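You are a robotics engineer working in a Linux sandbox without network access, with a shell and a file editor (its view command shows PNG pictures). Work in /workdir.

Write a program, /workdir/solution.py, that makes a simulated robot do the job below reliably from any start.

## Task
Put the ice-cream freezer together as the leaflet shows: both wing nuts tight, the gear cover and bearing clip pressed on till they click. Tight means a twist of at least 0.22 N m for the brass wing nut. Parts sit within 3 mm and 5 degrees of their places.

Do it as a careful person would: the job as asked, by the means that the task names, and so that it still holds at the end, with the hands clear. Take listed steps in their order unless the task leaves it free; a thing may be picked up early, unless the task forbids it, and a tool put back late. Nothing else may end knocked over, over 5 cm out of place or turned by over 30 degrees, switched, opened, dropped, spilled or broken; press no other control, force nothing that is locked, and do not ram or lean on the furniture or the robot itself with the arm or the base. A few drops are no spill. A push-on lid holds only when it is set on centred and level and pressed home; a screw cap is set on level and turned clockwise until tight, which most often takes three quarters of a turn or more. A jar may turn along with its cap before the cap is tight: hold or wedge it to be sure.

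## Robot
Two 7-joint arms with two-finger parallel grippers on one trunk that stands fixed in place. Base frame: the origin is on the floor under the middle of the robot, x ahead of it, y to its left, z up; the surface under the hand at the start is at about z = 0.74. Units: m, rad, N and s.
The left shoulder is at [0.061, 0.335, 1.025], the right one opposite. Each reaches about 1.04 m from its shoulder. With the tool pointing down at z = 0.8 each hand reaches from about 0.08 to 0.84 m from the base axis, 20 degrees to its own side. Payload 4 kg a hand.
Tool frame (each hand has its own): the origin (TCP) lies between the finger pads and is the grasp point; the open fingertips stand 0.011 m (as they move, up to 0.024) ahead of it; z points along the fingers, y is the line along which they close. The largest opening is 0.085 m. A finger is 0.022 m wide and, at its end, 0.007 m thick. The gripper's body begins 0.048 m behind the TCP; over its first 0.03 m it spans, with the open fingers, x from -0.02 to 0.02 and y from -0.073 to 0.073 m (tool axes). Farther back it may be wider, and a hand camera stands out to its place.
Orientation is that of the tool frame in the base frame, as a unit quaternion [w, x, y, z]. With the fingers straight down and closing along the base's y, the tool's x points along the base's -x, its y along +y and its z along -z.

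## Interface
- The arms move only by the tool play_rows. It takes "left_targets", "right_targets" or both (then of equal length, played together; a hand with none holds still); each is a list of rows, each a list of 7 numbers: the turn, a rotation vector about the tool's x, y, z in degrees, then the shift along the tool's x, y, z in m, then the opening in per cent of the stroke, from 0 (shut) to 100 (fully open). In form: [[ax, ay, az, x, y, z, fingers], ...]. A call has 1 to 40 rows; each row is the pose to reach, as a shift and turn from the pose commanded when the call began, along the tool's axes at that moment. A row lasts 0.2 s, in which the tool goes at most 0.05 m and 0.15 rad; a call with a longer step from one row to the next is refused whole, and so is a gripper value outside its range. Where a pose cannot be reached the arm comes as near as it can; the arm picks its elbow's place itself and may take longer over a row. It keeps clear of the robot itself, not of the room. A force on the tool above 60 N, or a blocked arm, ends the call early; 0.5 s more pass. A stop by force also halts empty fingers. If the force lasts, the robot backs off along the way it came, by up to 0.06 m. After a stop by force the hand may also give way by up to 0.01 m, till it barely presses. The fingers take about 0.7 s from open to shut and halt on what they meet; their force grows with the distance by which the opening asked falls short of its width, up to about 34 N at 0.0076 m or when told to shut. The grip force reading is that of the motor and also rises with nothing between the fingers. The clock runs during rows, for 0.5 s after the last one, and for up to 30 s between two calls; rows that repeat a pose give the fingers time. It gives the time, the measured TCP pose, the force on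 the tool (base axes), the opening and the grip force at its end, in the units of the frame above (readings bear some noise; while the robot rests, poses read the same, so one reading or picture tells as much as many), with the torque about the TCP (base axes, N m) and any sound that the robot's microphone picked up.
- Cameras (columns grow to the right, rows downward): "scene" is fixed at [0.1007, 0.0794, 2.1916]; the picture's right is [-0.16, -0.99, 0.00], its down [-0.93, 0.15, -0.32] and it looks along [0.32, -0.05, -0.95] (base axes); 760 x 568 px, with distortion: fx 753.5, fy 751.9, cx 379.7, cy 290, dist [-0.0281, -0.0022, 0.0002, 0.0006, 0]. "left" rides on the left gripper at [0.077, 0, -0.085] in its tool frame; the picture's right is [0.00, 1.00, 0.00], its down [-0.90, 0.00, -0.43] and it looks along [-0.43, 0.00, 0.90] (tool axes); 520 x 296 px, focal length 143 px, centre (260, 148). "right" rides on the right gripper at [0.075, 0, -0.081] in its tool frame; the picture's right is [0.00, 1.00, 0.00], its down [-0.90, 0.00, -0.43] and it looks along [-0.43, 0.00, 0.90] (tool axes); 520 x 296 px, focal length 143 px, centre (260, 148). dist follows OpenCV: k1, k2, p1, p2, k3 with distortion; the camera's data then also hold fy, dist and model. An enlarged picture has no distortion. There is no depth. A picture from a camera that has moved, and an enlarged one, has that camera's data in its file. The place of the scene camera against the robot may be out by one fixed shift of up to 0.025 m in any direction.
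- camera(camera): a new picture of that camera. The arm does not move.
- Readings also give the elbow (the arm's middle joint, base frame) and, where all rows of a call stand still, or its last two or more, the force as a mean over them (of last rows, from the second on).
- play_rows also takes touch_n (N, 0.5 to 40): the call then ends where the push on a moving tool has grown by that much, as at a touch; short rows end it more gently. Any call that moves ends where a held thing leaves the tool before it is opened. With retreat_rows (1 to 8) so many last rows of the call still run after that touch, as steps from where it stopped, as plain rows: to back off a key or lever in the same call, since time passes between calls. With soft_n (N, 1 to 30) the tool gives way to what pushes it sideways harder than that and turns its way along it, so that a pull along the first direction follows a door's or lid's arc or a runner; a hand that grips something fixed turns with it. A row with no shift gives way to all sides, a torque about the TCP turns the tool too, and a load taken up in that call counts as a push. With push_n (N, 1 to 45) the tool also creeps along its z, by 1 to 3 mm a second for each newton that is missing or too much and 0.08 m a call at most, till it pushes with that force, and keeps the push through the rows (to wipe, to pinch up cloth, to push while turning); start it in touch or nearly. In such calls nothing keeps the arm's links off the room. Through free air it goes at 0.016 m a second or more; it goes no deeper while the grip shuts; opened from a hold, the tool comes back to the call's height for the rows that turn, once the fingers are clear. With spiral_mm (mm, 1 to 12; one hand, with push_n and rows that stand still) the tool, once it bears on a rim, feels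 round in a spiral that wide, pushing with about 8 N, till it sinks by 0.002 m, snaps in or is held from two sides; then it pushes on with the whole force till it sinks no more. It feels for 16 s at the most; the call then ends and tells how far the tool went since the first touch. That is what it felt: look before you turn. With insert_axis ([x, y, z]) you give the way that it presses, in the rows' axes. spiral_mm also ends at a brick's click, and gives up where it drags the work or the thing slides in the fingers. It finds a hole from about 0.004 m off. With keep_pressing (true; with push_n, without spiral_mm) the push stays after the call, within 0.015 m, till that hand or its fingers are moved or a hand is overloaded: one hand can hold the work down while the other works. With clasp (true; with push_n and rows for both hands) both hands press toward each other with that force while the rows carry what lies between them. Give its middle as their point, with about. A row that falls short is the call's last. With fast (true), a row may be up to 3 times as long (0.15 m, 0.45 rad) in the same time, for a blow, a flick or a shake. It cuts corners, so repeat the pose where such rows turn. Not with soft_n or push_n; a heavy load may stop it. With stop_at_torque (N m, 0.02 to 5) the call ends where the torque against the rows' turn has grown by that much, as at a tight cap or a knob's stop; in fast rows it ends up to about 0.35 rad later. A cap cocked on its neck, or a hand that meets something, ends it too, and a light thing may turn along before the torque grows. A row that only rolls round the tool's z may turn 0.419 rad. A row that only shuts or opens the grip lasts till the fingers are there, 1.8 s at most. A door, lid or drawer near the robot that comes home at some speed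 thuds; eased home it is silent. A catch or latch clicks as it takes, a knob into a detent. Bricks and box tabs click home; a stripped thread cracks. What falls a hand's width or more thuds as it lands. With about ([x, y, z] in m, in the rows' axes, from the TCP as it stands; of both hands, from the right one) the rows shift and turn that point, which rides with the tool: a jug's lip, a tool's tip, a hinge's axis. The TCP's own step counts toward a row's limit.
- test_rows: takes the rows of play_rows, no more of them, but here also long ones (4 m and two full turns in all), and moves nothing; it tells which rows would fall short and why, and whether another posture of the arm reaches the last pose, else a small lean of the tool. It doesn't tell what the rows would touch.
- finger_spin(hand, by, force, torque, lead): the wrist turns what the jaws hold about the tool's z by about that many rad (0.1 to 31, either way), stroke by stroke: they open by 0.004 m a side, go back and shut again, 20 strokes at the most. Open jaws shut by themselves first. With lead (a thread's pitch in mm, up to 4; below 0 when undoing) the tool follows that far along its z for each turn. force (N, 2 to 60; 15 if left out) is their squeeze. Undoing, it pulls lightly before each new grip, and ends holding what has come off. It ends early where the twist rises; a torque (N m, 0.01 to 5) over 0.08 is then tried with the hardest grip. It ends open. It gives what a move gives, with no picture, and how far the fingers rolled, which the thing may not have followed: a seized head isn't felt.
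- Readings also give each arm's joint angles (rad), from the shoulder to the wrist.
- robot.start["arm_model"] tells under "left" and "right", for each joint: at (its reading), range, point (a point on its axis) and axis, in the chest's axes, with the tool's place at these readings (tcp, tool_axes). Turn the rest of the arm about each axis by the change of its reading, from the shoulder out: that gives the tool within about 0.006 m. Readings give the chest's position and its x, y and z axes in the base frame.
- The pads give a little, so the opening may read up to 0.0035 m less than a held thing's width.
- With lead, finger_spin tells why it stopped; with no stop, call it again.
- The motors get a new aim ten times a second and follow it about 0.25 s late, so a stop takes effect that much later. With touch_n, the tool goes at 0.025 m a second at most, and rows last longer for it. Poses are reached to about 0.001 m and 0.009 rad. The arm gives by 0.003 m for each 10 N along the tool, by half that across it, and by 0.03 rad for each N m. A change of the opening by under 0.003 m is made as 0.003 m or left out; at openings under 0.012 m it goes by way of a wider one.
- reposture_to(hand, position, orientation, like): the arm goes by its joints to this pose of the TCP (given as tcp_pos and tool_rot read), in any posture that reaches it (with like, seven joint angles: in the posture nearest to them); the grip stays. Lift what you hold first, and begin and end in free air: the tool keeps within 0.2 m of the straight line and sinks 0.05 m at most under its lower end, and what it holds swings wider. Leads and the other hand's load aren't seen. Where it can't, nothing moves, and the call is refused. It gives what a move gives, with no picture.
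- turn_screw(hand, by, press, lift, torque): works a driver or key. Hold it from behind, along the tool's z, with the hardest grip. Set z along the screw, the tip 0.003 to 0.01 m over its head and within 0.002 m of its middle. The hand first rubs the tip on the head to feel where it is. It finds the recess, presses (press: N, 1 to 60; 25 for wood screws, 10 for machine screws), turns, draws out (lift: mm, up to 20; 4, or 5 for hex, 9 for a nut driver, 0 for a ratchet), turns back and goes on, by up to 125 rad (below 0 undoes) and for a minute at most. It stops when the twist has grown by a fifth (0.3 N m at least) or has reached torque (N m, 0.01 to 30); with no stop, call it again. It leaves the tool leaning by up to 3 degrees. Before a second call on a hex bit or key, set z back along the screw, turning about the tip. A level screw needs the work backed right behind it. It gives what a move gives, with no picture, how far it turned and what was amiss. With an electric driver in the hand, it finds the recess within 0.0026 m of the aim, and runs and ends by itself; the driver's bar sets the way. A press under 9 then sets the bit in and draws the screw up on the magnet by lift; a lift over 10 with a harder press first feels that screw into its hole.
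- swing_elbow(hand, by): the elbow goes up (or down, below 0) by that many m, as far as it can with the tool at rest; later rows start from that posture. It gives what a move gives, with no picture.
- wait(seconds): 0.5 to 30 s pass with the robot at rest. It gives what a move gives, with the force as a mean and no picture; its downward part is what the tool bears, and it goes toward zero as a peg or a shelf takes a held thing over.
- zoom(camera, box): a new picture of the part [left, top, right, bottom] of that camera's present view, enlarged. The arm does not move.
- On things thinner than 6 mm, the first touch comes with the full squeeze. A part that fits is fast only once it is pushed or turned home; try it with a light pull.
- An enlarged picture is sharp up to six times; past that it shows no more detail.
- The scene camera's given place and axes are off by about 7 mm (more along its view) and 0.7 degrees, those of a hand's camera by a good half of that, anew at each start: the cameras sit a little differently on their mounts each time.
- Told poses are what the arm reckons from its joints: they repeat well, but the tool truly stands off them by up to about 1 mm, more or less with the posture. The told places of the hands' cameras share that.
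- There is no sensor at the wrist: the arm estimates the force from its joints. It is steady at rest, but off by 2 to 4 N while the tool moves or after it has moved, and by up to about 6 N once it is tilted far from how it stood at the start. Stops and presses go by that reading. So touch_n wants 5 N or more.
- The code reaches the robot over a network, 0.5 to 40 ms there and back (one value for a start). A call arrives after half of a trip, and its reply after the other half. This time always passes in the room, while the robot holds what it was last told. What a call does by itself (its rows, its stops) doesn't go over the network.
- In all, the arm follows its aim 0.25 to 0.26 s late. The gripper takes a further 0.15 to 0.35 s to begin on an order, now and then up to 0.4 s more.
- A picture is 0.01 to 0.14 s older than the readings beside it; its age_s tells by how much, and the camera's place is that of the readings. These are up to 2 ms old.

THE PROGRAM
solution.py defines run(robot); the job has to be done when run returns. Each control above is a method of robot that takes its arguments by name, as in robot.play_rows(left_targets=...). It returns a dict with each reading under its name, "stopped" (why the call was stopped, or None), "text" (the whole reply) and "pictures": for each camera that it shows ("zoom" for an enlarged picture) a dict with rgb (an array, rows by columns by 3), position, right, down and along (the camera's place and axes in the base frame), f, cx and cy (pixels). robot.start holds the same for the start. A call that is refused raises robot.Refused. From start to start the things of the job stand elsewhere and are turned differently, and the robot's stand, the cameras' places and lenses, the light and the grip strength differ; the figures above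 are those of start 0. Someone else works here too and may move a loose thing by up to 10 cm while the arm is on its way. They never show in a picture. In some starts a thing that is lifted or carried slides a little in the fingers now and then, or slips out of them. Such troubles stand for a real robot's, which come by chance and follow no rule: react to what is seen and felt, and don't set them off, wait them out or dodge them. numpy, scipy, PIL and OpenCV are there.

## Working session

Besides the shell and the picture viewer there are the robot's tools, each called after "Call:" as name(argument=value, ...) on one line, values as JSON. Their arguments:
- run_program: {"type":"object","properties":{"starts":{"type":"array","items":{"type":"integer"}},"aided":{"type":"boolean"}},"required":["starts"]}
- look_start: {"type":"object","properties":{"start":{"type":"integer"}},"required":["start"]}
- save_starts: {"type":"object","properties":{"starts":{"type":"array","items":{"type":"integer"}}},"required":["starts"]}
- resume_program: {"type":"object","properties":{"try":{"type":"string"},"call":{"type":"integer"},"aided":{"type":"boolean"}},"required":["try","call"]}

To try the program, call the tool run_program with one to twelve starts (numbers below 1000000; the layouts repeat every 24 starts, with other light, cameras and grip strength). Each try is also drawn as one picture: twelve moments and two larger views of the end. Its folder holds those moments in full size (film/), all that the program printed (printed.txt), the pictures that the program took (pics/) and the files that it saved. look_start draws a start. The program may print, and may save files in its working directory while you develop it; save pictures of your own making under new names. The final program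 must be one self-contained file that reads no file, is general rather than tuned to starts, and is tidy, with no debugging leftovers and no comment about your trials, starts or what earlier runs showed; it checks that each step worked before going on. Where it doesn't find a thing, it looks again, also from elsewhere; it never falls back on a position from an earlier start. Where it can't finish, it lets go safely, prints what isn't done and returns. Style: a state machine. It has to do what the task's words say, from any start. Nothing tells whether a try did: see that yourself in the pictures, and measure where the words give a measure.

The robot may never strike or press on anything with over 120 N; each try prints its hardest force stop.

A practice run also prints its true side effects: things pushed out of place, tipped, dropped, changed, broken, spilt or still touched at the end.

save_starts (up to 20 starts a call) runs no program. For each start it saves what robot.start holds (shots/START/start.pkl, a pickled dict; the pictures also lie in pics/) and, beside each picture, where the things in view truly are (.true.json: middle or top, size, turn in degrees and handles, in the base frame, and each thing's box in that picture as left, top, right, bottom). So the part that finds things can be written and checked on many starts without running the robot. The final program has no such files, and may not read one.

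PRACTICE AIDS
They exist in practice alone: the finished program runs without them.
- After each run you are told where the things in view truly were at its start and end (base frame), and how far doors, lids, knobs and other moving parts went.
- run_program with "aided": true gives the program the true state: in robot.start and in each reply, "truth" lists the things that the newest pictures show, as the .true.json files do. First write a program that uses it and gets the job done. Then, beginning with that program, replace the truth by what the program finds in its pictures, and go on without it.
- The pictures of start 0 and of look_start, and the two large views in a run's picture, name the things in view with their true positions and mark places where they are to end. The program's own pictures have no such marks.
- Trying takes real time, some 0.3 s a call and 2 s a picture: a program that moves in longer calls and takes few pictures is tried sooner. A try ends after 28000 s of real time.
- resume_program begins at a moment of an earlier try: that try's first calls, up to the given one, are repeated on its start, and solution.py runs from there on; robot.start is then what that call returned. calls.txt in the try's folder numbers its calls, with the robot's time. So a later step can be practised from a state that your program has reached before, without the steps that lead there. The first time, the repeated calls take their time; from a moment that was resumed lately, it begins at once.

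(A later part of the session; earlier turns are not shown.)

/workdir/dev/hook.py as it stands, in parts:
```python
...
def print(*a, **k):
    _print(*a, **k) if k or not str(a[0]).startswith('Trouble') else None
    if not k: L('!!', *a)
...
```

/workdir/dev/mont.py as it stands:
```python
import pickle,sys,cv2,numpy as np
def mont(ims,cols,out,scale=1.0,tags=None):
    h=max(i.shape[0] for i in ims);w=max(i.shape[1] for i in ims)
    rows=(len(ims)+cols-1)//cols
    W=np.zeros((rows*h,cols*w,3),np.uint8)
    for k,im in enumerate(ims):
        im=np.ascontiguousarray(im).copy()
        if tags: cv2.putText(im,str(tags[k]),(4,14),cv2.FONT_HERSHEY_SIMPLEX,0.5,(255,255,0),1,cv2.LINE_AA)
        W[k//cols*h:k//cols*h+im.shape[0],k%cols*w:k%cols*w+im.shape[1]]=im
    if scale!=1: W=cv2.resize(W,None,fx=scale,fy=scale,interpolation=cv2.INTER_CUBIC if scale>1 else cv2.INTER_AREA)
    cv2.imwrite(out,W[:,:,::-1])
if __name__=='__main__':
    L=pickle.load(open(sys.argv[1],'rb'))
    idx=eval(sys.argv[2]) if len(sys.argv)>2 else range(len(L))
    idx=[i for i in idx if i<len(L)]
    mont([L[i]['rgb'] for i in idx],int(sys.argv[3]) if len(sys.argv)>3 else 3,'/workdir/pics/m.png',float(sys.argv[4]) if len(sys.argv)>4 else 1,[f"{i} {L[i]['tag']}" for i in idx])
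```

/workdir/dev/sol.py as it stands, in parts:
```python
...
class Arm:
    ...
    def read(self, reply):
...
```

View /workdir/runs/027_start124/film.png

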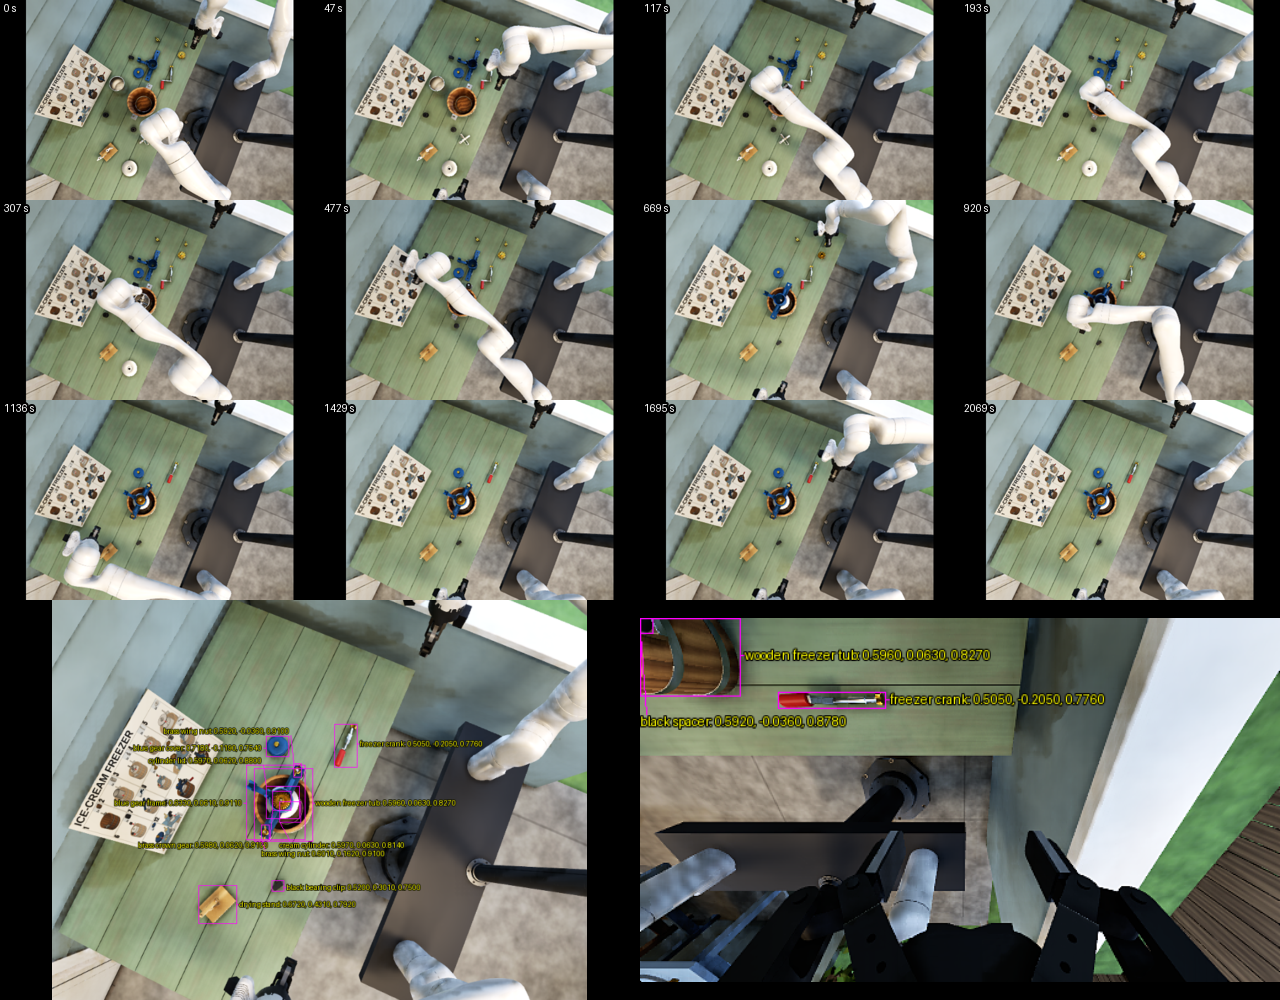

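```bash
cd /workdir; for f in runs/0{16,17,18,19,20,21,22,23,27}_*/log.txt; do grep -H -B1 "slipped out" $f | grep "left the tool" | sed 's/runs.//; s/.log.txt.//; s/ e(.*J/ J/' | cut -c1-120 | while read l; do echo "$l"; done; grep -h "slipped out" $f | sed 's/.*Trouble: the//; s/ has.*//' | tr '\n' ',' ; done 2>/dev/null | cut -c1-150; echo; python3 dev/lg.py 027_start129 284 740 "==|!!|thud|scraper|PLAN|reposture|TOUCH" 190 | grep -v "== survey\|== recover" | cut -c1-190 | head -90
```

```text
016_start51[480  709.2]   r 6r  (826.7 -139.6 795.2 65.3 -34.8 0.1) J55,69,1145 stopped in row 6 (right hand): the held
 wing nut,017_start74[910 1488.9]   l 23r  (479.8 -123.2 983.5 -71.7 -1.5 4.6) J81,14,1323 stopped in row 13 (left hand): the held
 crank,017_start76[671 1003.0]   r 22r  (501.7 -343.6 986.8 21.2 -5.4 -0.1) J61,28,1425 stopped in row 9 (right hand): the held
017_start76[714 1064.7]   r 24r  (499.1 -354.5 957.7 -30.9 -5.0 0.1) J56,-25,1420 stopped in row 6 (right hand): the hel
 crown gear, crown gear, wing nut,017_start84[357  565.9]   r 6r  (640.9 -170.6 805.9 -45.5 -30.0 0.1) J38,-89,1288 stopped in row 6 (right hand): the
017_start84[577  928.0]   r 22r  (845.0 -247.9 950.6 6.4 -29.9 -0.1) J47,-1,1287 stopped in row 6 (right hand): the held
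 gear frame, wing nut,017_start89[287  444.9]   r 6r  (507.4 155.1 795.2 105.3 0.1 -0.1) J68,54,1224 stopped in row 6 (right hand): the held t
017_start89[894 1362.3]   r 29r  (559.5 -279.7 910.9 96.2 -17.7 -6.1) J52,101,1375 stopped in row 5 (right hand): the he
 spacer, crank,018_start84[629  950.1]   r 25r  (700.0 -390.8 886.9 -27.7 -15.1 0.2) J49,-21,1328 stopped in row 4 (right hand): the he
018_start84[737 1105.2]   r 19r  (818.4 -151.2 986.3 15.3 -19.5 -0.2) J79,4,1235 stopped in row 7 (right hand): the held
 crown gear, gear cover,018_start85[307  466.2]   r 19r  (727.8 -207.1 975.1 4.8 -15.0 -0.5) J65,-3,1329 stopped in row 9 (right hand): the held
 gear frame,018_start89[319  481.7]   r 24r  (505.6 154.8 924.1 105.0 -0.3 0.2) J85,55,1263 stopped in row 5 (right hand): the held
 spacer,020_start89[ 11  180.9]   r 40r  (505.5 -86.0 930.1 -99.0 30.1 0.3) J54,-73,1395 stopped in row 5 (right hand): the held
[ 11  180.9] TIPFAIL the wing nut,023_start115[201  369.7]   l 26r  (519.5 437.7 1065.0 35.2 -0.7 0.2) J82,-21,1415 stopped in row 9 (left hand): the 
 scraper,023_start118[224  363.5]   l 21r  (508.5 454.4 970.5 13.3 0.1 0.1) J67,8,1405 stopped in row 8 (left hand): the held thi
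023_start118[795 1200.7]   r 27r  (570.7 -127.9 1014.1 -24.0 -10.5 -0.1) J70,-51,1392 stopped in row 19 (right hand): th
 lid, bearing clip,023_start97[288  469.6]   l 19r  (540.8 370.2 928.9 10.1 -0.0 0.1) J61,0,1390 stopped in row 5 (left hand): the held thi
 lid,027_start124[308  461.8]   l 21r  (569.4 182.6 969.1 24.8 -0.1 0.3) J73,-30,1370 stopped in row 13 (left hand): the held
027_start124[739 1121.3]   r 33r  (514.9 -210.0 952.8 111.1 -12.7 -6.3) J57,99,1399 stopped in row 6 (right hand): the h
 spacer, crank,027_start129[ 60  138.9]   l 25r  (839.6 339.8 1048.7 15.5 -24.2 -1.2) J80,-15,1259 stopped in row 7 (left hand): the he
027_start129[282  527.3]   l 40r  (641.4 101.9 1049.8 -31.3 -25.6 0.3) J53,24,1399 stopped in row 34 (left hand): the he
027_start129[418  775.3]   l 34r  (529.8 268.7 1035.3 -56.6 -12.8 0.1) J68,66,1424 stopped in row 21 (left hand): the he
 cream cylinder, scraper, scraper,027_start137[ 59  138.4]   l 18r  (821.9 134.7 1062.2 0.0 -26.8 -0.6) J78,-14,1263 stopped in row 7 (left hand): the
 cream cylinder,

284 l reposture_to {position: [0.4, 0.45, 1.08], orientation: [0, 1.0, 0, 0], like: [-0.33, 0.15, 0, 1.55, 0, 1.4, 0.33]} (399.6 449.9 1080.5 0.1 -0.2 0)  F(2 -0 -1) Tz-0.05 w22.7 J80,20,144
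313 FIT#145 scraper [98, 91] share 0.47 d(-2.5 1.3 0 0 0 3.4) (630.2 -88.6 865.7 -95.5) 
313 FIT#146 scraper [89, 88] share 0.22 d(-2.7 -0.1 0 0 0 17.9) (689.9 335.1 850.6 126.0 3.8 1.2) 
313 FIT#147 scraper [89, 88, 90] share 0.70 d(-0.2 0.2 0 0 0 1.2) (708.3 279.0 850.4 -70.7 4.0 0.1) 
313 FIT#148 scraper [98] share 0.57 d(0.2 -3.4 0 0 0 11.7) (626.8 -88.5 865.7 -83.8) 
313 FIT#149 scraper [88] share 0.21 d(-2.0 -0.8 0 0 0 -15.0) (691.7 333.9 850.7 111.0 4.0 0.2) 
313 FIT#150 scraper [96, 97, 95] share 0.55 d(0 0 0 0) (923.6 -247.0 747.5 179.8 14.0 -90.0) 
313 FIT#151 scraper [91, 92, 90] share 0.80 d(0.3 0.1 0 -0.1 0.2 0) (613.9 29.6 747.5 -22.2 14.0 90.0) 
313 FIT#152 scraper [] share 0.00 d(0 0 0 0) (-66.1 0 751.0 0 -78.8 0) 
313 FIT#153 scraper [96, 97, 95] share 0.52 d(0 0 0 0) (908.3 -247.8 759.4 -86.6 90.0 0) 
313 == choose scraper
313 PLAN left  scraper cost 3.2 (705.6 286.7 864.4 -70.8 -21.0 0.1) -> (629.9 -81.9 879.1 -98.9 -25.0 0) cpu 0
313 == approach scraper
316 FIT#171 scraper [101] share 0.78 d(-0.7 -0.2 0 0 0 0.4) (707.9 279.6 850.5 -70.3 4.0 0.1) 
318 FIT#172 scraper [102] share 0.79 d(0.2 -0.1 0 0 0 0.3) (707.9 279.4 850.5 -70.0 4.0 0.1) 
318 == grasp scraper
322 FIT#173 scraper [103] share 0.64 d(0.3 -0.7 0 0 0 2.1) (707.3 278.9 850.4 -67.9 4.0 0.3) 
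322 == lift scraper
324 == aim scraper
328 == insert scraper
330 FIT#177 scraper [106] share 0.72 d(0 0 0 0 -0.4 0) (629.3 -91.0 988.7 -98.7 -0.2 0.2) 
330 FIT#178 scraper [106] share 0.77 d(-0.6 -0.1 -2.7 -0.4 13.6 -2.9) (629.4 -90.5 985.9 -101.7 13.8 -0.5) 
330 held scraper (0 0 0 0)  cpu 0.5
346 SUNK scraper True 0.5 off (-0.1 -0.3)
346 == release scraper
348 == check scraper
354 FIT#181 scraper [107, 108] share 0.71 d(0.7 -0.1 0 0 0 -1.6) (628.7 -91.4 875.7 -100.3) 
354 FIT#182 scraper [107, 108] share 0.75 d(-0.3 0 0 0 0 -1.9) (628.7 -91.1 870.2 -100.6) 
354 FIT#183 scraper [107, 108] share 0.77 d(-0.3 0 0 0 0 -1.9) (628.8 -90.8 865.7 -100.6) 
354 == tick_off scraper
354 == choose scraper
354 PLAN left reloc scraper cost 4.5 (653.8 93.4 767.8 67.5 20.0 0) -> (653.8 93.4 767.8 67.5 20.0 0) cpu 0.1
354 == approach scraper
357 FIT#184 scraper [110] share 0.76 d(-0.3 -0.1 0.6 0 -0.2 0) (613.1 29.2 747.5 -22.6 14.0 90.0) 
357 FIT#185 scraper [110] share 0.48 d(49.2 -12.3 -57.9 27.2 109.2 0) (648.3 113.9 747.5 -22.5 14.0 -90.0) 
357 FIT#186 scraper [110] share 0.76 d(44.6 11.1 -22.7 -16.3 65.4 0) (613.1 29.2 747.5 -22.6 14.0 90.0) 
357 FIT#187 scraper [110] share 0.35 d(14.2 39.3 -71.6 -119.8 0 -23.7) (663.1 108.5 750.9 -122.1 -78.8 0) 
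357 FIT#188 scraper [110] share 0.42 d(0 -47.0 -74.6 118.9) (665.1 116.2 759.4 61.1 90.0 0) 
359 FIT#189 scraper [111] share 0.75 d(-0.2 -0.1 0.4 0) (612.8 28.9 747.5 -22.7 14.0 90.0) 
359 == grasp scraper
363 FIT#190 scraper [112] share 0.67 d(-2.0 -0.5 -0.8 0.3 -1.1 0) (611.2 30.4 747.5 -23.8 14.0 90.0) 
363 == lift scraper
365 == hand_over scraper
367 FIT#191 scraper [113] share 0.13 d(0 0 0 0) (339.6 465.6 1036.8 -86.7 13.8 110.2) 
367 FIT#192 scraper [113] share 0.36 d(-2.6 18.8 -0.1 -16.9 -2.6 0.4) (333.3 463.5 1054.6 -89.5 13.9 92.6) 
367 held scraper (0 0 0 0)  cpu 0.2
368 !! Trouble: it found no way there; nothing moved
368 == put_back scraper
370 FIT#193 scraper [114] share 0.24 d(0 0 0 0) (612.6 28.4 793.4 -22.8 13.8 89.9) 
370 FIT#194 scraper [114] share 0.52 d(-3.1 14.5 -2.0 -12.9 -2.8 0.8) (613.8 30.0 808.2 -25.6 12.7 76.3) 
370 SLIDE scraper (1.2 1.7 14.8 -12.9 -2.8 0.8)  cpu 0.5
375 SUNK scraper True -1.3 off (0.2 0.2)
406 FIT#203 scraper [116] share 0.25 d(0 1.7 0 0 0 -7.9) (687.7 335.6 850.4 100.7 4.0 -0.5) 
406 FIT#204 scraper [117, 116, 126] share 0.22 d(-5.2 1.3 0 0 0 0.8) (708.6 282.7 850.8 -70.6 4.0 0.1) 
406 FIT#205 scraper [126, 120, 119] share 0.58 d(0 0 0 0) (641.3 21.8 747.5 159.6 14.0 -90.0) 
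406 FIT#206 scraper [126, 120, 119] share 0.74 d(0 0 0 0) (616.4 30.6 747.5 -20.3 14.0 90.0) 
406 FIT#207 scraper [126, 120, 119] share 0.45 d(0 0 0 0) (660.9 110.6 751.0 -113.1 -78.8 0) 
406 FIT#208 scraper [126, 120, 119] share 0.46 d(0 -0.7 0.2 1.7) (629.5 25.5 759.4 -113.4 90.0 0) 
406 == choose scraper
406 PLAN left reloc scraper cost 3.7 (654.9 97.6 767.9 -110.3 -25.0 0) -> (654.9 97.6 767.9 -110.3 -25.0 0) cpu 0.1
406 == approach scraper
409 FIT#226 scraper [129] share 0.71 d(-0.9 -0.2 -0.2 0 -0.1 0) (615.6 31.1 747.5 -20.4 14.0 90.0) 
409 FIT#227 scraper [129] share 0.59 d(49.6 -12.4 -56.0 26.7 107.0 0) (647.4 117.0 747.5 -20.3 14.0 -90.0) 
409 FIT#228 scraper [129] share 0.71 d(45.5 11.3 -24.3 -16.8 67.5 0) (615.6 31.1 747.5 -20.4 14.0 90.0) 
409 FIT#229 scraper [129] share 0.33 d(13.6 38.1 -68.6 -115.9 0 -22.9) (661.0 110.1 750.9 -118.1 -78.8 0) 
409 FIT#230 scraper [129] share 0.32 d(0 37.6 -25.6 -62.9) (616.9 34.4 759.4 -117.1 90.0 0) 
411 FIT#231 scraper [130] share 0.73 d(0.2 0.1 0 0 -0.1 0) (615.9 31.1 747.5 -20.5 14.0 90.0) 
411 == grasp scraper
415 FIT#232 scraper [131] share 0.68 d(-3.1 -0.8 -0.2 0.5 -2.0 0) (612.9 32.4 747.5 -22.5 14.0 90.0) 
415 == lift scraper
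417 == hand_over scraper
418 l 34r  (529.8 268.7 1035.3 -56.6 -12.8 0.1) e(129.8 -181.3 -44.7) F(1 0 1) Tz0.01 w0 J68,66,1424 the held thing left the tool{heard: thud
418 !! Trouble: the scraper has slipped out of the fingers
421 l reposture_to {position: [0.4, 0.45, 1.08], orientation: [0, 1.0, 0, 0], like: [-0.33, 0.15, 0, 1.55, 0, 1.4, 0.33]} (399.7 449.7 1080.2 0.3 -0.1 0.1)  F(3 -1 1) Tz-0.05 w26.8 J80,19,14
450 FIT#240 scraper [134, 133] share 0.20 d(3.4 1.9 0 0 0 10.4) (686.5 339.3 850.2 118.5 3.9 0.7) 
450 FIT#241 scraper [134, 135, 136] share 0.29 d(0.2 -1.2 0 0 0 -5.2) (707.6 277.1 850.4 -77.1 4.0 -0.4) 
450 FIT#242 scraper [] share 0.00 d(0 0 0 0) (-66.0 -12.8 747.5 90.0 14.0 -90.0) 
450 FIT#243 scraper [] share 0.00 d(0 0 0 0) (-66.0 12.8 747.5 -90.0 14.0 90.0) 
450 FIT#244 scraper [] share 0.00 d(0 0 0 0) (-66.1 0 751.0 0 -78.8 0) 
450 FIT#245 scraper [135, 136, 134] share 0.46 d(0 0.1 -0.2 -0.1) (729.9 166.6 759.4 90.4 90.0 0) 
450 == choose scraper
450 PLAN left reloc scraper cost 2.9 (730.4 102.9 766.2 -89.6 -5.0 0) -> (730.4 102.9 766.2 -89.6 -5.0 0) cpu 0
450 == approach scraper
453 FIT#263 scraper [146] share 0.48 d(0 3.5 -0.9 0.3) (726.5 165.9 759.4 90.1 90.0 0) 
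453 FIT#264 scraper [146] share 0.46 d(56.2 -14.0 -41.1 21.8 87.3 0) (721.9 172.1 747.5 0 14.0 -90.0) 
453 FIT#265 scraper [146] share 0.52 d(-38.0 -9.5 -54.6 21.7 -87.2 0) (735.3 165.3 747.5 -179.8 14.0 90.0) 
453 FIT#266 scraper [146] share 0.41 d(9.3 47.7 -47.1 -90.2 0 -17.9) (728.5 167.9 750.9 -92.0 -78.8 0) 
453 FIT#267 scraper [146] share 0.48 d(0 -45.8 -45.7 89.9) (726.5 165.9 759.4 90.1 90.0 0) 
455 FIT#268 scraper [147] share 0.52 d(0 -0.6 0.3 1.8) (727.1 166.2 759.4 88.3 90.0 0) 
455 == grasp scraper
```

View /workdir/runs/027_start129/film.png

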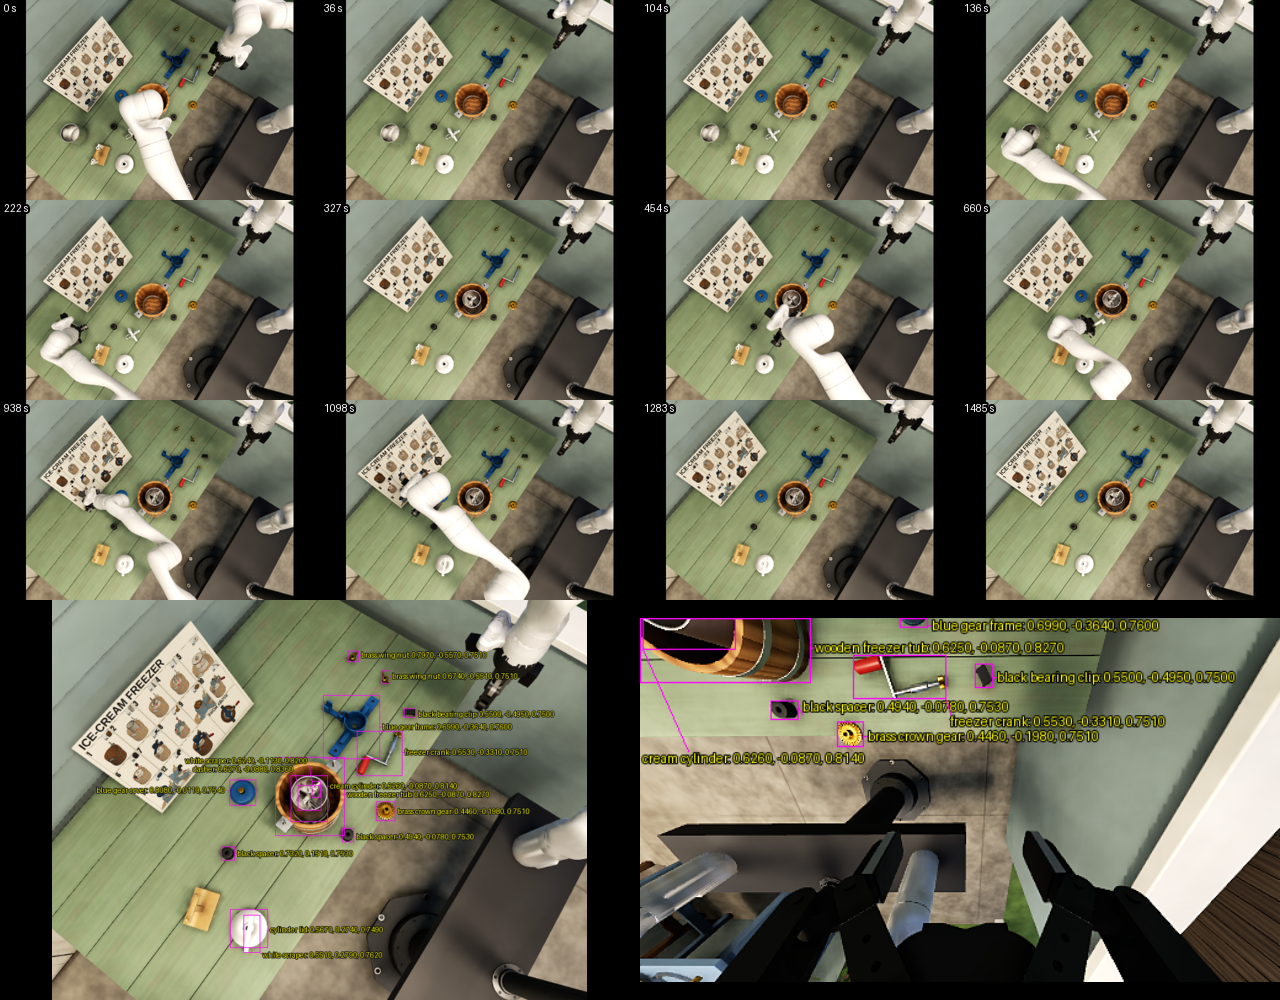

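```bash
cd /workdir; cat dev/dropstat.py; python3 dev/dropstat.py 024 2>&1 | cut -c1-400 | head -40; cat dev/dropper.py; cat dev/righter.py
```

```text
def drop_test(s):
    rng = np.random.default_rng(int(abs(s.find(TUB).pose[0, 3]) * 1000))
    pool = [t for t in s.things if t.kind in (SPACER, NUT, CLIP, GEAR, COVER, LID, CRANK, DASHER, CAN, FRAME)]
    order = {CLIP: 0, NUT: 1, SPACER: 2, GEAR: 3, COVER: 4, CRANK: 5, LID: 6, FRAME: 7, DASHER: 8, CAN: 9}
    pool.sort(key=lambda t: order[t.kind])
    for rnd in range(3):
        for part in list(pool):
            if G['t'] > 900: return
            try:
                s.plan = Planner(s.arms, s.things, 2).move(part, [part.pose], 20)
                if s.plan is None: pool.remove(part); continue
                s.part, s.place = part, None
                s.approach(); s.grasp(); s.arm.move(shifted(s.arm.pose, z=25), step=10)
                k, at = let_fall(s, rng); arm = s.arm
                s.travel(arm, arm.over(part.middle, pose(pitch=-20 if part.middle[0] > 600 else 0) @ DOWN, 1100), STROKE); arm.look()
                others = [t for t in s.things if t.kind is part.kind and t is not part]
                c = [t for t in G['truth'] if NAMES.get(t['name']) is part.kind and all(norm(np.array(t['centre']) * 1000 - o.middle) > 8 for o in others)]
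                if not c: L('DROP', part.kind.name, k, f1(at, 0), 'LOST'); pool.remove(part); s.things.remove(part); continue
                t = min(c, key=lambda t: norm(np.array(t['centre']) * 1000 - part.middle)); p = np.array(t['centre']) * 1000
                L('DROP', part.kind.name, k, f1(at, 0), 'went', f1(p - part.middle, 0), 'tilt', t['tilt'], 'z', t['foot_top_z'], 'yaw', t['yaw'], 'view', len(VIEWS))
                upright = abs(t['foot_top_z'][0] - .74) < .004 and (t['tilt'] < 8 or part.kind is SPACER and t['tilt'] > 172 or part.kind is CRANK)
                part.pose = true_pose(t)
                if part.kind is SPACER: part.pose = pose(*p[:2], TABLE)
                if not upright or part.kind is CRANK:
                    if p[2] > 700:
                        s.travel(arm, arm.over(p, pose(pitch=-20 if p[0] > 600 else 0) @ DOWN, 1010), STROKE); arm.look(p, 3 * part.shape.size)
                    if not upright: pool.remove(part)
            except Trouble as e:
                L('DROPFAIL', part.kind.name, e)
                if part in pool: pool.remove(part)
                if s.arm.load is not None: s.arm.load.ride_on(None)
                if s.arm.grip: s.arm.release()
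                s.ease(s.arm)
_cal = Job.calibrate
def calibrate(s):
    _cal(s); drop_test(s)
Job.calibrate = calibrate
Traceback (most recent call last):
  File "/workdir/dev/dropstat.py", line 36, in <module>
    _cal = Job.calibrate
           ^^^
NameError: name 'Job' is not defined


def let_fall(s, rng):
    """Carries the held part toward the tub as aim does, and opens the fingers on the way."""
    arm, part = s.arm, s.part
    goal = rigid(arm.pose[:3, :3], apply(s.find(TUB).pose, (0, 0, 0)))
    goal[2, 3] = s.safe_height(arm, goal) + 15
    corner = shifted(arm.pose, z=goal[2, 3] - 15 - arm.pose[2, 3])
    path = arm.line(arm.pose, corner, ROW_SHIFT) + arm.line(corner, goal, ROW_SHIFT)
    k = min(int(rng.integers(2, 11)), len(path) - 3)
    rows = []
    for i, T in enumerate(path[:k + 4]):
        d = inv(arm.aim) @ T
        rows.append([*map(float, turn_of(d)), *map(float, d[:3, 3] / 1000), 0.0 if i < k else min(100.0, 100 * (arm.grip.width + 14) / STROKE)])
    arm.load = None; arm.opening = min(STROKE, arm.grip.width + 14); arm.grip = None
    part.anchor, part.local = None, s.origin[0]
    arm.read(s.robot.play_rows(**{arm.side + '_targets': rows}))
    arm.read(s.robot.wait(seconds=2.0))
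    return k, path[min(k + 1, len(path) - 1)][:3, 3] - path[0][:3, 3]

ORDERS = [[CAN, DASHER, NUT, CLIP], [DASHER, CAN, CLIP, NUT], [CAN, DASHER, CLIP, NUT]]
def truth_of(s, kind):
    return [(np.round(np.array(t['centre']) * 1000).tolist(), t['tilt']) for t in G['truth'] if NAMES.get(t['name']) is kind]
_choose = Job.choose
def choose(s):
    if 'queue' not in G:
        seed = int(abs(s.find(TUB).pose[0, 3]) * 1000); G['rng'] = np.random.default_rng(seed); G['queue'] = list(ORDERS[seed % 3]) * 2; G['cur'] = None; G['rounds'] = 0
    if G['t'] > 850: return None
    planner = Planner(s.arms, s.things, 4 if s.troubles < 3 else 1.5, s.tried)
    for arm in s.arms:
        if arm.cramped: s.ease(arm)
    fallen = [t for t in s.things if t.fall and t.kind is G['cur']]
    if G['cur']: L('RIGHT', G['cur'].name, 'round', G['rounds'], [(f1(t.middle, 0), t.kind.falls.index(t.fall) if t.fall else None) for t in s.loose(G['cur'])])
    if fallen and G['rounds'] < 6:
        G['rounds'] += 1; s.choose_fallen(planner, fallen[0])
        if s.plan is None and not s.choose_room(planner): L('RIGHT no plan'); G['rounds'] = 9; return s.choose
        s.tried.append(s.part.pose @ s.plan.hold); s.attempts = 0
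        return s.approach
    if not G['queue']: return None
    kind = G['cur'] = G['queue'].pop(0); G['rounds'] = 0; s.troubles = 0; s.tried = []
    parts = [t for t in s.loose(kind) if not t.fall]
    if not parts: return s.choose
    s.part, s.place = parts[0], None; s.plan = planner.move(s.part, [s.part.pose], 20)
    if s.plan is None: return s.choose
    s.approach(); s.grasp(); s.arm.move(shifted(s.arm.pose, z=25), step=10)
    L('RIGHT dropped', kind.name, let_fall(s, G['rng']))
    return s.survey
Job.choose = choose
_survey = Job.survey
def survey(s):
    seen = {}; n = len(VIEWS); r = _survey(s)
    if G.get('cur'): L('RIGHT truth', G['cur'].name, sorted({(tuple(np.round(np.array(t['centre']) * 1000).astype(int).tolist()), t['tilt']) for v in VIEWS[n:] for t in v['truth'] if NAMES.get(t['name']) is G['cur']}), 'views', len(VIEWS) - n)
    return r
Job.survey = survey
```

```bash
cd /workdir; grep -h -A14 "== hand_over" runs/023_start115/log.txt runs/027_start129/log.txt | cut -c1-260 | head -60; cat dev/mkresume.py dev/resurvey.py dev/stopafter.py
```

```text
[282  505.8] == hand_over scraper
[283  509.7]   l 17r  (399.4 449.6 1079.9 0.3 0.0 -0.0) e(-0.6 -0.4 -0.1 0.0 0.0 0.3) F(1 1 -1) Tz0.06 w6.1 J80,21,1443  
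[284  509.7]   FIT#104 scraper [78] share 0.75 d(-0.0 -0.0 0.0 0.0 0.0 0.0) (464.8 449.7 1074.2 6.4 89.7 6.5) 
[284  509.7]   FIT#105 scraper [78] share 0.77 d(-0.8 0.0 0.4 -0.0 5.0 -0.5) (465.2 449.8 1075.0 -174.9 85.3 -174.8) 
[284  509.7]   held scraper (0.0 0.0 0.0 0.0 -0.0 -0.0)  cpu 0.3
[285  518.0]   l reposture_to {'position': [0.47, -0.06, 1.08], 'orientation': [0.5, 0.5, -0.5, 0.5], 'like': [-0.33, 0.15, 0.0, 1.55, 0.0, 1.4, 0.33]} (469.8 -60.0 1079.8 -63.5 -89.7 -26.6)  F(4 1 -0) Tz-0.53 w6.1 J15,123,1120  
[285  518.0] == choose scraper
[285  518.0]   PLAN right  scraper cost 0.3 (469.6 -66.9 1156.1 89.9 0.1 -0.3) -> (582.0 42.9 876.6 91.5 0.0 -0.0) cpu 0.0
[285  518.0] == approach scraper
[286  523.7]   r 26r  (469.8 -66.8 1185.9 89.9 0.2 -0.2) e(0.2 0.1 -0.2 -0.0 0.1 -0.0) F(1 -1 1) Tz0.03 w22.4 J107,58,1402  
[287  523.7]   FIT#106 scraper [79] share 0.79 d(0.5 0.2 0.0 -0.0 0.0 0.6) (469.9 -66.5 1145.2 -89.5 -0.1 0.3) 
[288  524.9]   r 2r  (469.8 -66.8 1180.0 90.4 0.2 -0.2) e(-0.0 0.6 -0.1 -0.1 0.1 -0.1) F(-0 -2 1) Tz-0.05 w22.4 J106,58,1403  
[289  524.9]   FIT#107 scraper [80] share 0.80 d(-0.1 0.0 0.0 -0.0 -0.0 -0.0) (469.9 -66.3 1145.2 -89.5 -0.1 0.3) 
[289  524.9] == grasp scraper
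[290  526.2]   r 4r {'touch_n': 7.0} (469.7 -67.3 1164.3 90.4 0.2 -0.2) e(-0.2 0.0 0.2 -0.1 0.1 -0.1) F(1 -2 2) Tz0.15 w22.4 J103,58,1405  
--
[365  663.0] == hand_over scraper
[366  668.3]   l 24r  (401.2 450.5 1080.8 -0.1 0.2 0.1) e(1.2 0.5 0.8 0.1 0.2 -0.1) F(2 0 0) Tz-0.09 w12.7 J81,22,1442  
[367  668.3]   FIT#191 scraper [113] share 0.13 d(-0.0 0.0 0.0 -0.0 -0.0 -0.0) (339.6 465.6 1036.8 -86.7 13.8 110.2) 
[367  668.3]   FIT#192 scraper [113] share 0.36 d(-2.6 18.8 -0.1 -16.9 -2.6 0.4) (333.3 463.5 1054.6 -89.5 13.9 92.6) 
[367  668.3]   held scraper (0.0 0.0 0.0 0.0 0.0 0.0)  cpu 0.2
[368  668.3] !! Trouble: it found no way there; nothing moved
[368  668.3] == recover scraper
[368  668.3] == put_back scraper
[369  674.1]   l 25r  (652.8 90.9 814.1 68.7 19.9 -0.2) e(-0.1 -0.5 0.8 -0.2 -0.1 -0.1) F(2 0 1) Tz-0.16 w12.7 J73,-65,1235  
[370  674.1]   FIT#193 scraper [114] share 0.24 d(0.0 -0.0 0.0 0.0 0.0 -0.0) (612.6 28.4 793.4 -22.8 13.8 89.9) 
[370  674.1]   FIT#194 scraper [114] share 0.52 d(-3.1 14.5 -2.0 -12.9 -2.8 0.8) (613.8 30.0 808.2 -25.6 12.7 76.3) 
[370  674.1]   SLIDE scraper (1.2 1.7 14.8 -12.9 -2.8 0.8)  cpu 0.5
[371  676.8]   l 8r {'touch_n': 7.0} (652.0 86.0 778.8 68.6 6.4 0.6) e(1.0 -0.5 0.3 0.2 0.1 -0.0) F(0 0 2) Tz0.11 w12.7 J67,-72,1223  
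[372  677.9]   l 3r {'touch_n': 7.0} (651.2 87.0 774.8 69.0 7.0 0.4) e(0.2 0.5 1.3 -0.4 0.0 0.4) F(4 -0 3) Tz0.09 w12.7 J66,-72,1224  
[373  678.6]   l 1r {'touch_n': 7.0} (651.2 86.6 773.9 68.5 6.7 0.4) e(0.2 0.1 0.4 -0.1 -0.0 -0.0) F(3 1 6) Tz0.18 w12.7 J66,-72,1223  
--
[417  770.6] == hand_over scraper
[418  775.3]   l 34r  (529.8 268.7 1035.3 -56.6 -12.8 0.1) e(129.8 -181.3 -44.7 -6.2 -11.8 -56.3) F(1 0 1) Tz0.01 w0.0 J68,66,1424 stopped in row 21 (left hand): the held thing left the tool; the commanded pose is now the measured one {'heard': 'thud', 'stoppe
[418  775.3] !! Trouble: the scraper has slipped out of the fingers
[418  775.3] == recover scraper
[419  776.7]   l 2r  (529.8 268.6 1035.3 -56.6 -12.8 0.1) e(-124.8 171.3 241.5 12.4 1.0 53.6) F(1 0 0) Tz0.04 w26.8 J68,66,1424  
[420  778.4]   l 6r  (529.8 268.9 1114.6 -56.6 -12.8 0.1) e(0.0 0.3 0.6 0.0 -0.0 -0.0) F(3 1 -0) Tz-0.23 w26.8 J82,62,1428  
[421  781.3]   l reposture_to {'position': [0.4, 0.45, 1.08], 'orientation': [0.0, 1.0, 0.0, 0.0], 'like': [-0.33, 0.15, 0.0, 1.55, 0.0, 1.4, 0.33]} (399.7 449.7 1080.2 0.3 -0.1 0.1)  F(3 -1 1) Tz-0.05 w26.8 J80,19,1443  
[421  781.3] == survey scraper
[422  782.6]   l 4r  (394.4 508.0 1099.2 -0.5 0.3 -0.1) e(0.4 1.1 -0.8 -0.1 0.3 -0.5) F(-0 -1 -2) Tz0.03 w85.2 J85,30,1440  
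[424  785.5]   l 12r  (688.5 506.5 1101.9 0.0 -20.3 -0.2) e(0.2 -0.4 1.9 -0.2 -0.3 -0.0) F(2 -0 2) Tz0.10 w85.2 J74,21,1373  
[426  787.7]   l 8r  (688.6 326.7 1098.7 -0.2 -20.0 0.3) e(0.3 -0.2 -1.3 0.2 -0.0 -0.1) F(4 1 1) Tz0.11 w85.2 J70,1,1391  
[428  789.9]   l 8r  (689.3 146.7 1099.9 -0.2 -20.0 0.3) e(1.0 -0.2 -0.1 0.2 -0.0 -0.1) F(1 1 -1) Tz0.14 w85.2 J75,-18,1370  
[430  791.8]   l 7r  (548.5 86.9 1101.1 0.3 -19.9 -0.2) e(0.2 0.0 1.1 -0.2 0.1 0.2) F(5 2 0) Tz0.00 w85.2 J68,-34,1422  
[432  793.8]   l 7r  (393.9 146.1 1099.9 0.0 0.0 -0.2) e(-0.1 -0.8 -0.1 -0.2 0.0 0.0) F(4 1 0) Tz-0.08 w85.2 J84,-28,1440  
[434  796.0]   l 8r  (393.5 327.7 1100.7 0.0 0.0 -0.2) e(-0.5 0.8 0.7 -0.2 0.0 0.0) F(-1 -1 -1) Tz0.03 w85.2 J84,1,1445  
"""mkresume.py RUN CALL -> dev/resume.py : restores the job's state as it was at that call (must be at a `choose`)"""
import sys,pickle,numpy as np
r,c=sys.argv[1],int(sys.argv[2]); D=pickle.load(open(f'/workdir/runs/{r}/dev.pkl','rb'))
told={v['side']:v['told_mount'].tolist() for v in D['views']}; told={**{k:v['told_mount'].tolist() for v in pickle.load(open(f'/workdir/runs/{sys.argv[3]}/dev.pkl','rb'))['views'] for k in [v['side']]},**told} if len(sys.argv)>3 else told
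if 'snaps' in D:
    S=[s for s in D['snaps'] if s['call']<=c][-1]; things=S['things']; mounts=S['mounts']; assert S['call']==c,[s['call'] for s in D['snaps']]
    told=D['told']; print('todo',len(S['todo']))
else:
    F=[f for f in D['fits'] if D['views'][f['views'][-1]]['call']<=c][-1]; mounts=F['mounts']
    things=[(*t,None) for t in F['others']+[(F['kind'],F['after'],F['rest'],True)]]
open('/workdir/dev/resume.py','w').write(f'''
R_TOLD={told}; R_MOUNTS={ {k:v.tolist() for k,v in mounts.items()} }
R_THINGS={[(t[0],t[1].tolist(),t[2].tolist(),bool(t[3]),t[4]) for t in things]}
KINDS={{k.name:k for k in list(globals().values()) if isinstance(k,Kind)}}
_init=Arm.__init__
def init(s,robot,side):
    robot.start.setdefault('pictures',{{}})[side]=dict(right=(1,0,0),down=(0,1,0),along=(0,0,1))
    if side+'_tool_rot' not in robot.start: robot.start.update({{k:v for k,v in robot.wait(seconds=0.5).items() if k!='pictures'}})
    _init(s,robot,side); s.told_mount=np.array(R_TOLD[side]); s.mount=np.array(R_MOUNTS[side]); s.opening=min(s.width,85)
Arm.__init__=init
def wake(s):
    for n,T,rest,done,a in R_THINGS:
        t=Thing(KINDS[n],np.array(T),fall=next((f for f in KINDS[n].falls if np.allclose(f.rest,rest)),None)); t.done=done; s.things.append(t)
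    for t,(n,T,rest,done,a) in zip(s.things,R_THINGS):
        if a is not None: t.ride_on(s.things[a])
        elif done and t.kind is not TUB: t.ride_on(s.find(next(x.base for x in STEPS if x.kind is t.kind)))
    s.todo=[(STEPS[a],STEPS[a].places[b]) for a,b in {S['todo']}]; s.calibrated=True; s.ground=[p[:2] for t in s.things for p in t.points if p[2]<TABLE+2]; s.finger_views=dict.fromkeys(s.arms)
    return s.choose
Job.wake=wake
''')

_w3 = Job.wake
def wake3(s):
    _w3(s); return s.survey
Job.wake = wake3
_tick=Job.tick_off
def tick_off(s):
    r=_tick(s); G['ticks']=G.get('ticks',0)+1
    return None if G['ticks']>=globals().get('STOP_AFTER',1) else r
Job.tick_off=tick_off
```

```bash
cd /workdir; grep -h "DROP" runs/024_*/log.txt | sed 's/^\[[^]]*\] //; s/ view.*//; s/ yaw.*//' | sort | awk '{print}' | cut -c6-110 | python3 -c "
import sys,re,collections
C=collections.defaultdict(list)
for l in sys.stdin:
    m=re.match(r'(.*?) (\d+) \(.*?\) went \((.*?)\) tilt (\S+) z \[(.*), (.*)\]',l)
    if m: C[m[1]].append(f'{float(m[4]):.0f}/{1000*float(m[5]):.0f}-{1000*float(m[6]):.0f}')
    else: C['other'].append(l.strip()[:50])
for k,v in C.items(): print(k,len(v),v)
"; python3 dev/sv.py 027_start129 "[112,113,114,131]" -2x0.9 >/dev/null 2>&1; python3 dev/lg.py 027_start129 359 366 . 200
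```

```text
bearing clip 6 ['180/740-760', '75/763-804', '180/740-760', '180/740-760', '0/752-772', '90/740-758']
crank 6 ['95/733-770', '95/733-770', '95/-7-30', '119/732-914', '95/-7-30', '100/733-774']
cream cylinder 6 ['90/731-841', '51/725-903', '90/723-849', '90/739-832', '90/721-851', '90/722-851']
crown gear 16 ['135/740-792', '0/778-800', '0/740-762', '28/752-794', '0/740-762', '0/740-762', '0/740-762', '0/740-762', '0/740-762', '0/740-762', '0/740-762', '0/740-762', '0/740-762', '0/740-762', '0/752-774', '0/740-762']
dasher 7 ['25/756-948', '0/752-912', '96/698-832', '52/738-902', '0/740-900', '96/-42-91', '0/740-900']
gear cover 13 ['17/748-805', '147/728-808', '0/740-769', '0/740-769', '0/740-769', '0/740-769', '0/740-769', '0/740-769', '0/740-769', '0/740-769', '0/740-769', '0/740-769', '0/740-769']
gear frame 10 ['180/740-780', '180/740-780', '76/674-930', '0/740-780', '0/740-780', '0/740-780', '0/740-780', '0/740-780', '0/740-780', '0/740-780']
lid 11 ['0/740-759', '0/740-759', '55/723-839', '0/740-759', '0/740-759', '0/740-759', '0/740-759', '0/740-759', '0/740-759', '0/740-759', '0/740-759']
spacer 22 ['90/746-788', '0/865-891', '0/752-778', '90/734-776', '0/740-766', '90/734-776', '0/740-766', '0/740-766', '0/740-766', '180/740-766', '0/740-766', '0/740-766', '90/740-770', '0/740-766', '0/740-766', '0/740-766', '90/740-770', '90/740-770', '90/740-770', '77/755-799', '0/740-766', '180/740-766']
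wing nut 17 ['0/740-762', '0/740-762', '0/752-774', '180/740-762', '90/739-760', '90/740-758', '0/740-762', '0/740-762', '0/740-762', '0/740-762', '121/734-761', '121/734-761', '0/740-762', '0/740-762', '0/740-762', '0/740-762', '0/740-762']
other 5 ['AIL dasher the dasher is not where it was', 'AIL gear frame the gear frame is not where it was', 'AIL lid the lid has slipped out of the fingers', 'AIL wing nut the wing nut is not where it was', 'AIL wing nut the wing nut is not where it was']
359 FIT#189 scraper [111] share 0.75 d(-0.2 -0.1 0.4 0) (612.8 28.9 747.5 -22.7 14.0 90.0) 
359 == grasp scraper
360 l 4r t (653.7 92.7 775.9 67.3 19.9 0) e(0.5 0.3 0.1) F(0 0 2) Tz-0.08 w27.2 J70,-63,1214  
361 l 3r t (652.7 92.3 767.5 67.3 19.9 0) e(-0.5 -0.1 -0.3) F(1 -0 0) Tz-0.07 w27.2 J69,-62,1210  
362 l 2r  (652.5 92.2 768.3 67.7 19.8 0) e(-0.2 -0.1 0.8) F(2 -0 0) Tz-0.16 w13.3 J69,-63,1212  
363 FIT#190 scraper [112] share 0.67 d(-2.0 -0.5 -0.8 0.3 -1.1 0) (611.2 30.4 747.5 -23.8 14.0 90.0) 
363 == lift scraper
364 l 3r  (653.2 92.4 775.3 67.7 19.8 0) e(0.7 0.2 0) F(2 -0 -2) Tz-0.29 w13.3 J70,-63,1215  
365 l 4r  (652.6 92.3 793.1 67.7 19.8 0) e(0.1 0.1 -0.2) F(2 0 -3) Tz-0.40 w13.3 J72,-64,1224  
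365 == hand_over scraper
366 l 24r  (401.2 450.5 1080.8 -0.1 0.2 0.1) e(1.2 0.5 0.8) F(2) Tz-0.09 w12.7 J81,22,1442  
```

View /workdir/pics/m.png

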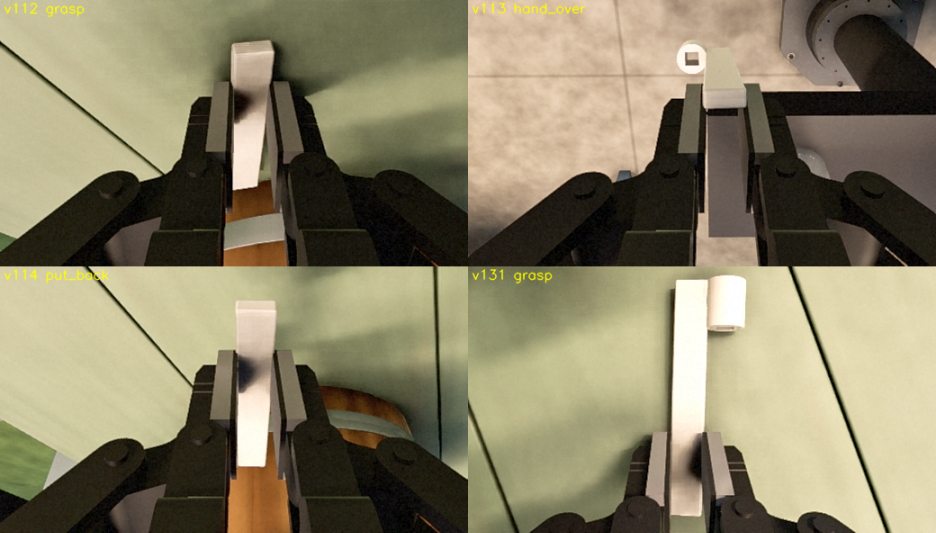

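```bash
cd /workdir; python3 dev/lg.py 027_start126 155 196 "==|FIT.*scraper|SLIDE|held|SUNK|TOUCH|PLAN" 170 | cut -c1-170; grep -h "FIT.*scraper" -B0 runs/027_start126/log.txt | sed -n '1,1p' >/dev/null; for r in runs/02[37]_*; do grep -B2 "held scraper\|SLIDE scraper" $r/log.txt | grep -v "^--" | python3 -c "
import sys,re
L=sys.stdin.read().splitlines()
for a,b,c in zip(L[::3],L[1::3],L[2::3]):
    s0=float(re.search(r'share (\S+)',a)[1]); m=re.search(r'share (\S+) d\((.*?)\)',b); d=[float(x) for x in m[2].split()]
    if abs(d[4])>4 or abs(d[2])>1.5 or 'SLIDE' in c: print('$r'[5:], a[:5], s0, m[1], d, 'SLIDE' in c)
"; done
```

```text
158 FIT#60 scraper [51] share 0.77 d(0.3 0.2 0 0 0 0.2) (769.7 466.6 850.4 66.9 4.0 0) 
158 == lift scraper
160 == aim scraper
164 == insert scraper
166 FIT#64 scraper [54] share 0.60 d(0 0 0 0) (627.9 46.1 989.5 -84.3 -0.1 0) 
166 FIT#65 scraper [54] share 0.72 d(-0.2 -0.2 -0.6 0.1 13.4 -0.1) (627.7 46.3 988.9 -84.4 13.3 0.1) 
166 SLIDE scraper (-0.2 0.2 -0.6 0.1 13.4 -0.1)  cpu 0.5
175 SUNK scraper False 32.2 off (0.1 -1.9)
176 == aim scraper
180 == insert scraper
182 FIT#69 scraper [57] share 0.58 d(-0.2 0 0.1 0 0.1 0) (626.0 46.9 988.9 -85.9 0.1 0.2) 
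182 FIT#70 scraper [57] share 0.78 d(-0.3 -0.1 1.1 -0.5 -20.5 0.5) (625.9 47.0 989.9 -85.4 -20.5 -0.4) 
182 SLIDE scraper (-0.1 0.3 1.1 -0.5 -20.5 0.5)  cpu 0.4
023_start107 [127  0.55 0.75 [1.6, -0.1, -0.7, -0.1, 2.3, -0.1] True
023_start108 [139  0.52 0.70 [0.4, -0.1, -1.8, -0.3, 2.7, 0.4] True
023_start114 [167  0.7 0.74 [-0.3, -0.2, -1.4, 2.0, 13.0, 0.2] False
023_start115 [147  0.59 0.73 [3.2, 0.0, -2.8, 0.1, 5.7, 0.6] True
023_start115 [284  0.75 0.77 [-0.8, 0.0, 0.4, -0.0, 5.0, -0.5] False
023_start116 [214  0.56 0.68 [1.4, 0.1, 2.6, -0.1, 0.1, -1.5] True
023_start116 [234  0.65 0.67 [1.8, 0.0, 2.9, 0.5, -4.5, 0.4] False
023_start117 [210  0.51 0.73 [-0.7, 0.1, 2.0, -0.3, -26.9, 0.3] True
023_start117 [229  0.68 0.81 [-2.8, 0.1, 1.0, -0.1, -2.0, 0.1] True
023_start118 [191  0.74 0.79 [-0.4, -0.0, -1.6, 1.9, 11.3, -0.2] False
023_start97 [157  0.65 0.70 [2.2, -0.1, 2.5, -0.0, -5.4, 0.2] False
023_start97 [172  0.38 0.64 [1.5, -0.1, -0.5, -0.0, -26.3, -0.1] True
023_start97 [201  0.5 0.59 [-0.5, -0.1, 1.6, 0.3, -0.9, 0.3] True
023_start99 [127  0.67 0.71 [1.4, 0.1, 1.7, -0.1, -4.4, -0.3] False
027_start124 [147  0.68 0.73 [0.3, 0.1, -0.0, -0.4, 0.6, -0.3] True
027_start125 [200  0.53 0.71 [0.3, -0.1, 2.0, 1.3, -3.0, -2.7] True
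027_start126 [166  0.6 0.72 [-0.2, -0.2, -0.6, 0.1, 13.4, -0.1] True
027_start126 [182  0.58 0.78 [-0.3, -0.1, 1.1, -0.5, -20.5, 0.5] True
027_start129 [172  0.49 0.61 [0.6, 0.1, -0.4, 0.9, 1.0, 0.4] True
027_start129 [330  0.72 0.77 [-0.6, -0.1, -2.7, -0.4, 13.6, -2.9] False
027_start129 [370  0.24 0.52 [-3.1, 14.5, -2.0, -12.9, -2.8, 0.8] True
027_start133 [167  0.73 0.75 [1.0, -0.1, 1.8, -0.3, 0.0, -0.1] False
```

```bash
cd /workdir; cat dev/sv.py | head -40; python3 dev/sv.py 027_start126 "f[64,65,69,70]" -2x1.1 >/dev/null 2>&1
```

```text
"""sv.py RUN [view ids] cols scale | RUN f[fit ids] : show views, or fits with model overlay"""
import sys,pickle,numpy as np,cv2
sys.path.insert(0,'/workdir/dev')
from sol import *
from mont import mont
KINDS={k.name:k for k in globals().values() if isinstance(k,Kind)}
def load(r): return pickle.load(open(f'/workdir/runs/{r}/dev.pkl','rb'))
class A:
    def __init__(s,m,w): s.mount=m; s.width=w
def mkview(d,mounts=None):
    return View(d,A((mounts or {}).get(d['side'],d['mount']),d['width']),d['tool'])
def mkthing(name,T,rest=None,done=False):
    t=Thing(KINDS[name],T,fall=next((f for f in KINDS[name].falls if rest is not None and np.allclose(f.rest,rest)),None)); t.done=done; return t
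def bright(im): return (255*(im/255.)**0.7).astype(np.uint8)
def overlay(v,things,others=(),im=None,col=(255,0,255)):
    im=bright(v.rgb) if im is None else im
    for t in things:
        P,T=t.shape.edges(apply(inv(t.pose),v.camera[:3,3])); W=apply(t.pose,P); ok=v.shows(W,[o for o in others if o is not t])
        for p in v.project(W[ok]): cv2.circle(im,tuple(np.round(p*16).astype(int)),9,col,-1,cv2.LINE_AA,4)
    return im
if __name__=='__main__':
    ims=[];tags=[];a=sys.argv[1:]; cols=3; sc=1.0
    while a:
        if a[0][0]=='-': cols,sc=int(a[0][1:].split('x')[0]),float(a[0].split('x')[1]); a=a[1:]; continue
        D=load(a[0]); q=a[1]; a=a[2:]
        if q[0]=='f':
            for i in eval(q[1:]):
                F=D['fits'][i]
                for k in F['views']:
                    ims.append(overlay(mkview(D['views'][k],F['mounts']),[mkthing(F['kind'],F['after'],F['rest'])],[mkthing(*o) for o in F['others']])); tags.append(f'f{i} v{k}')
        else:
            for k in eval(q): ims.append(bright(D['views'][k]['rgb'])); tags.append(f"v{k} {D['views'][k]['state']}")
    mont(ims,cols,'/workdir/pics/m.png',sc,tags)
```

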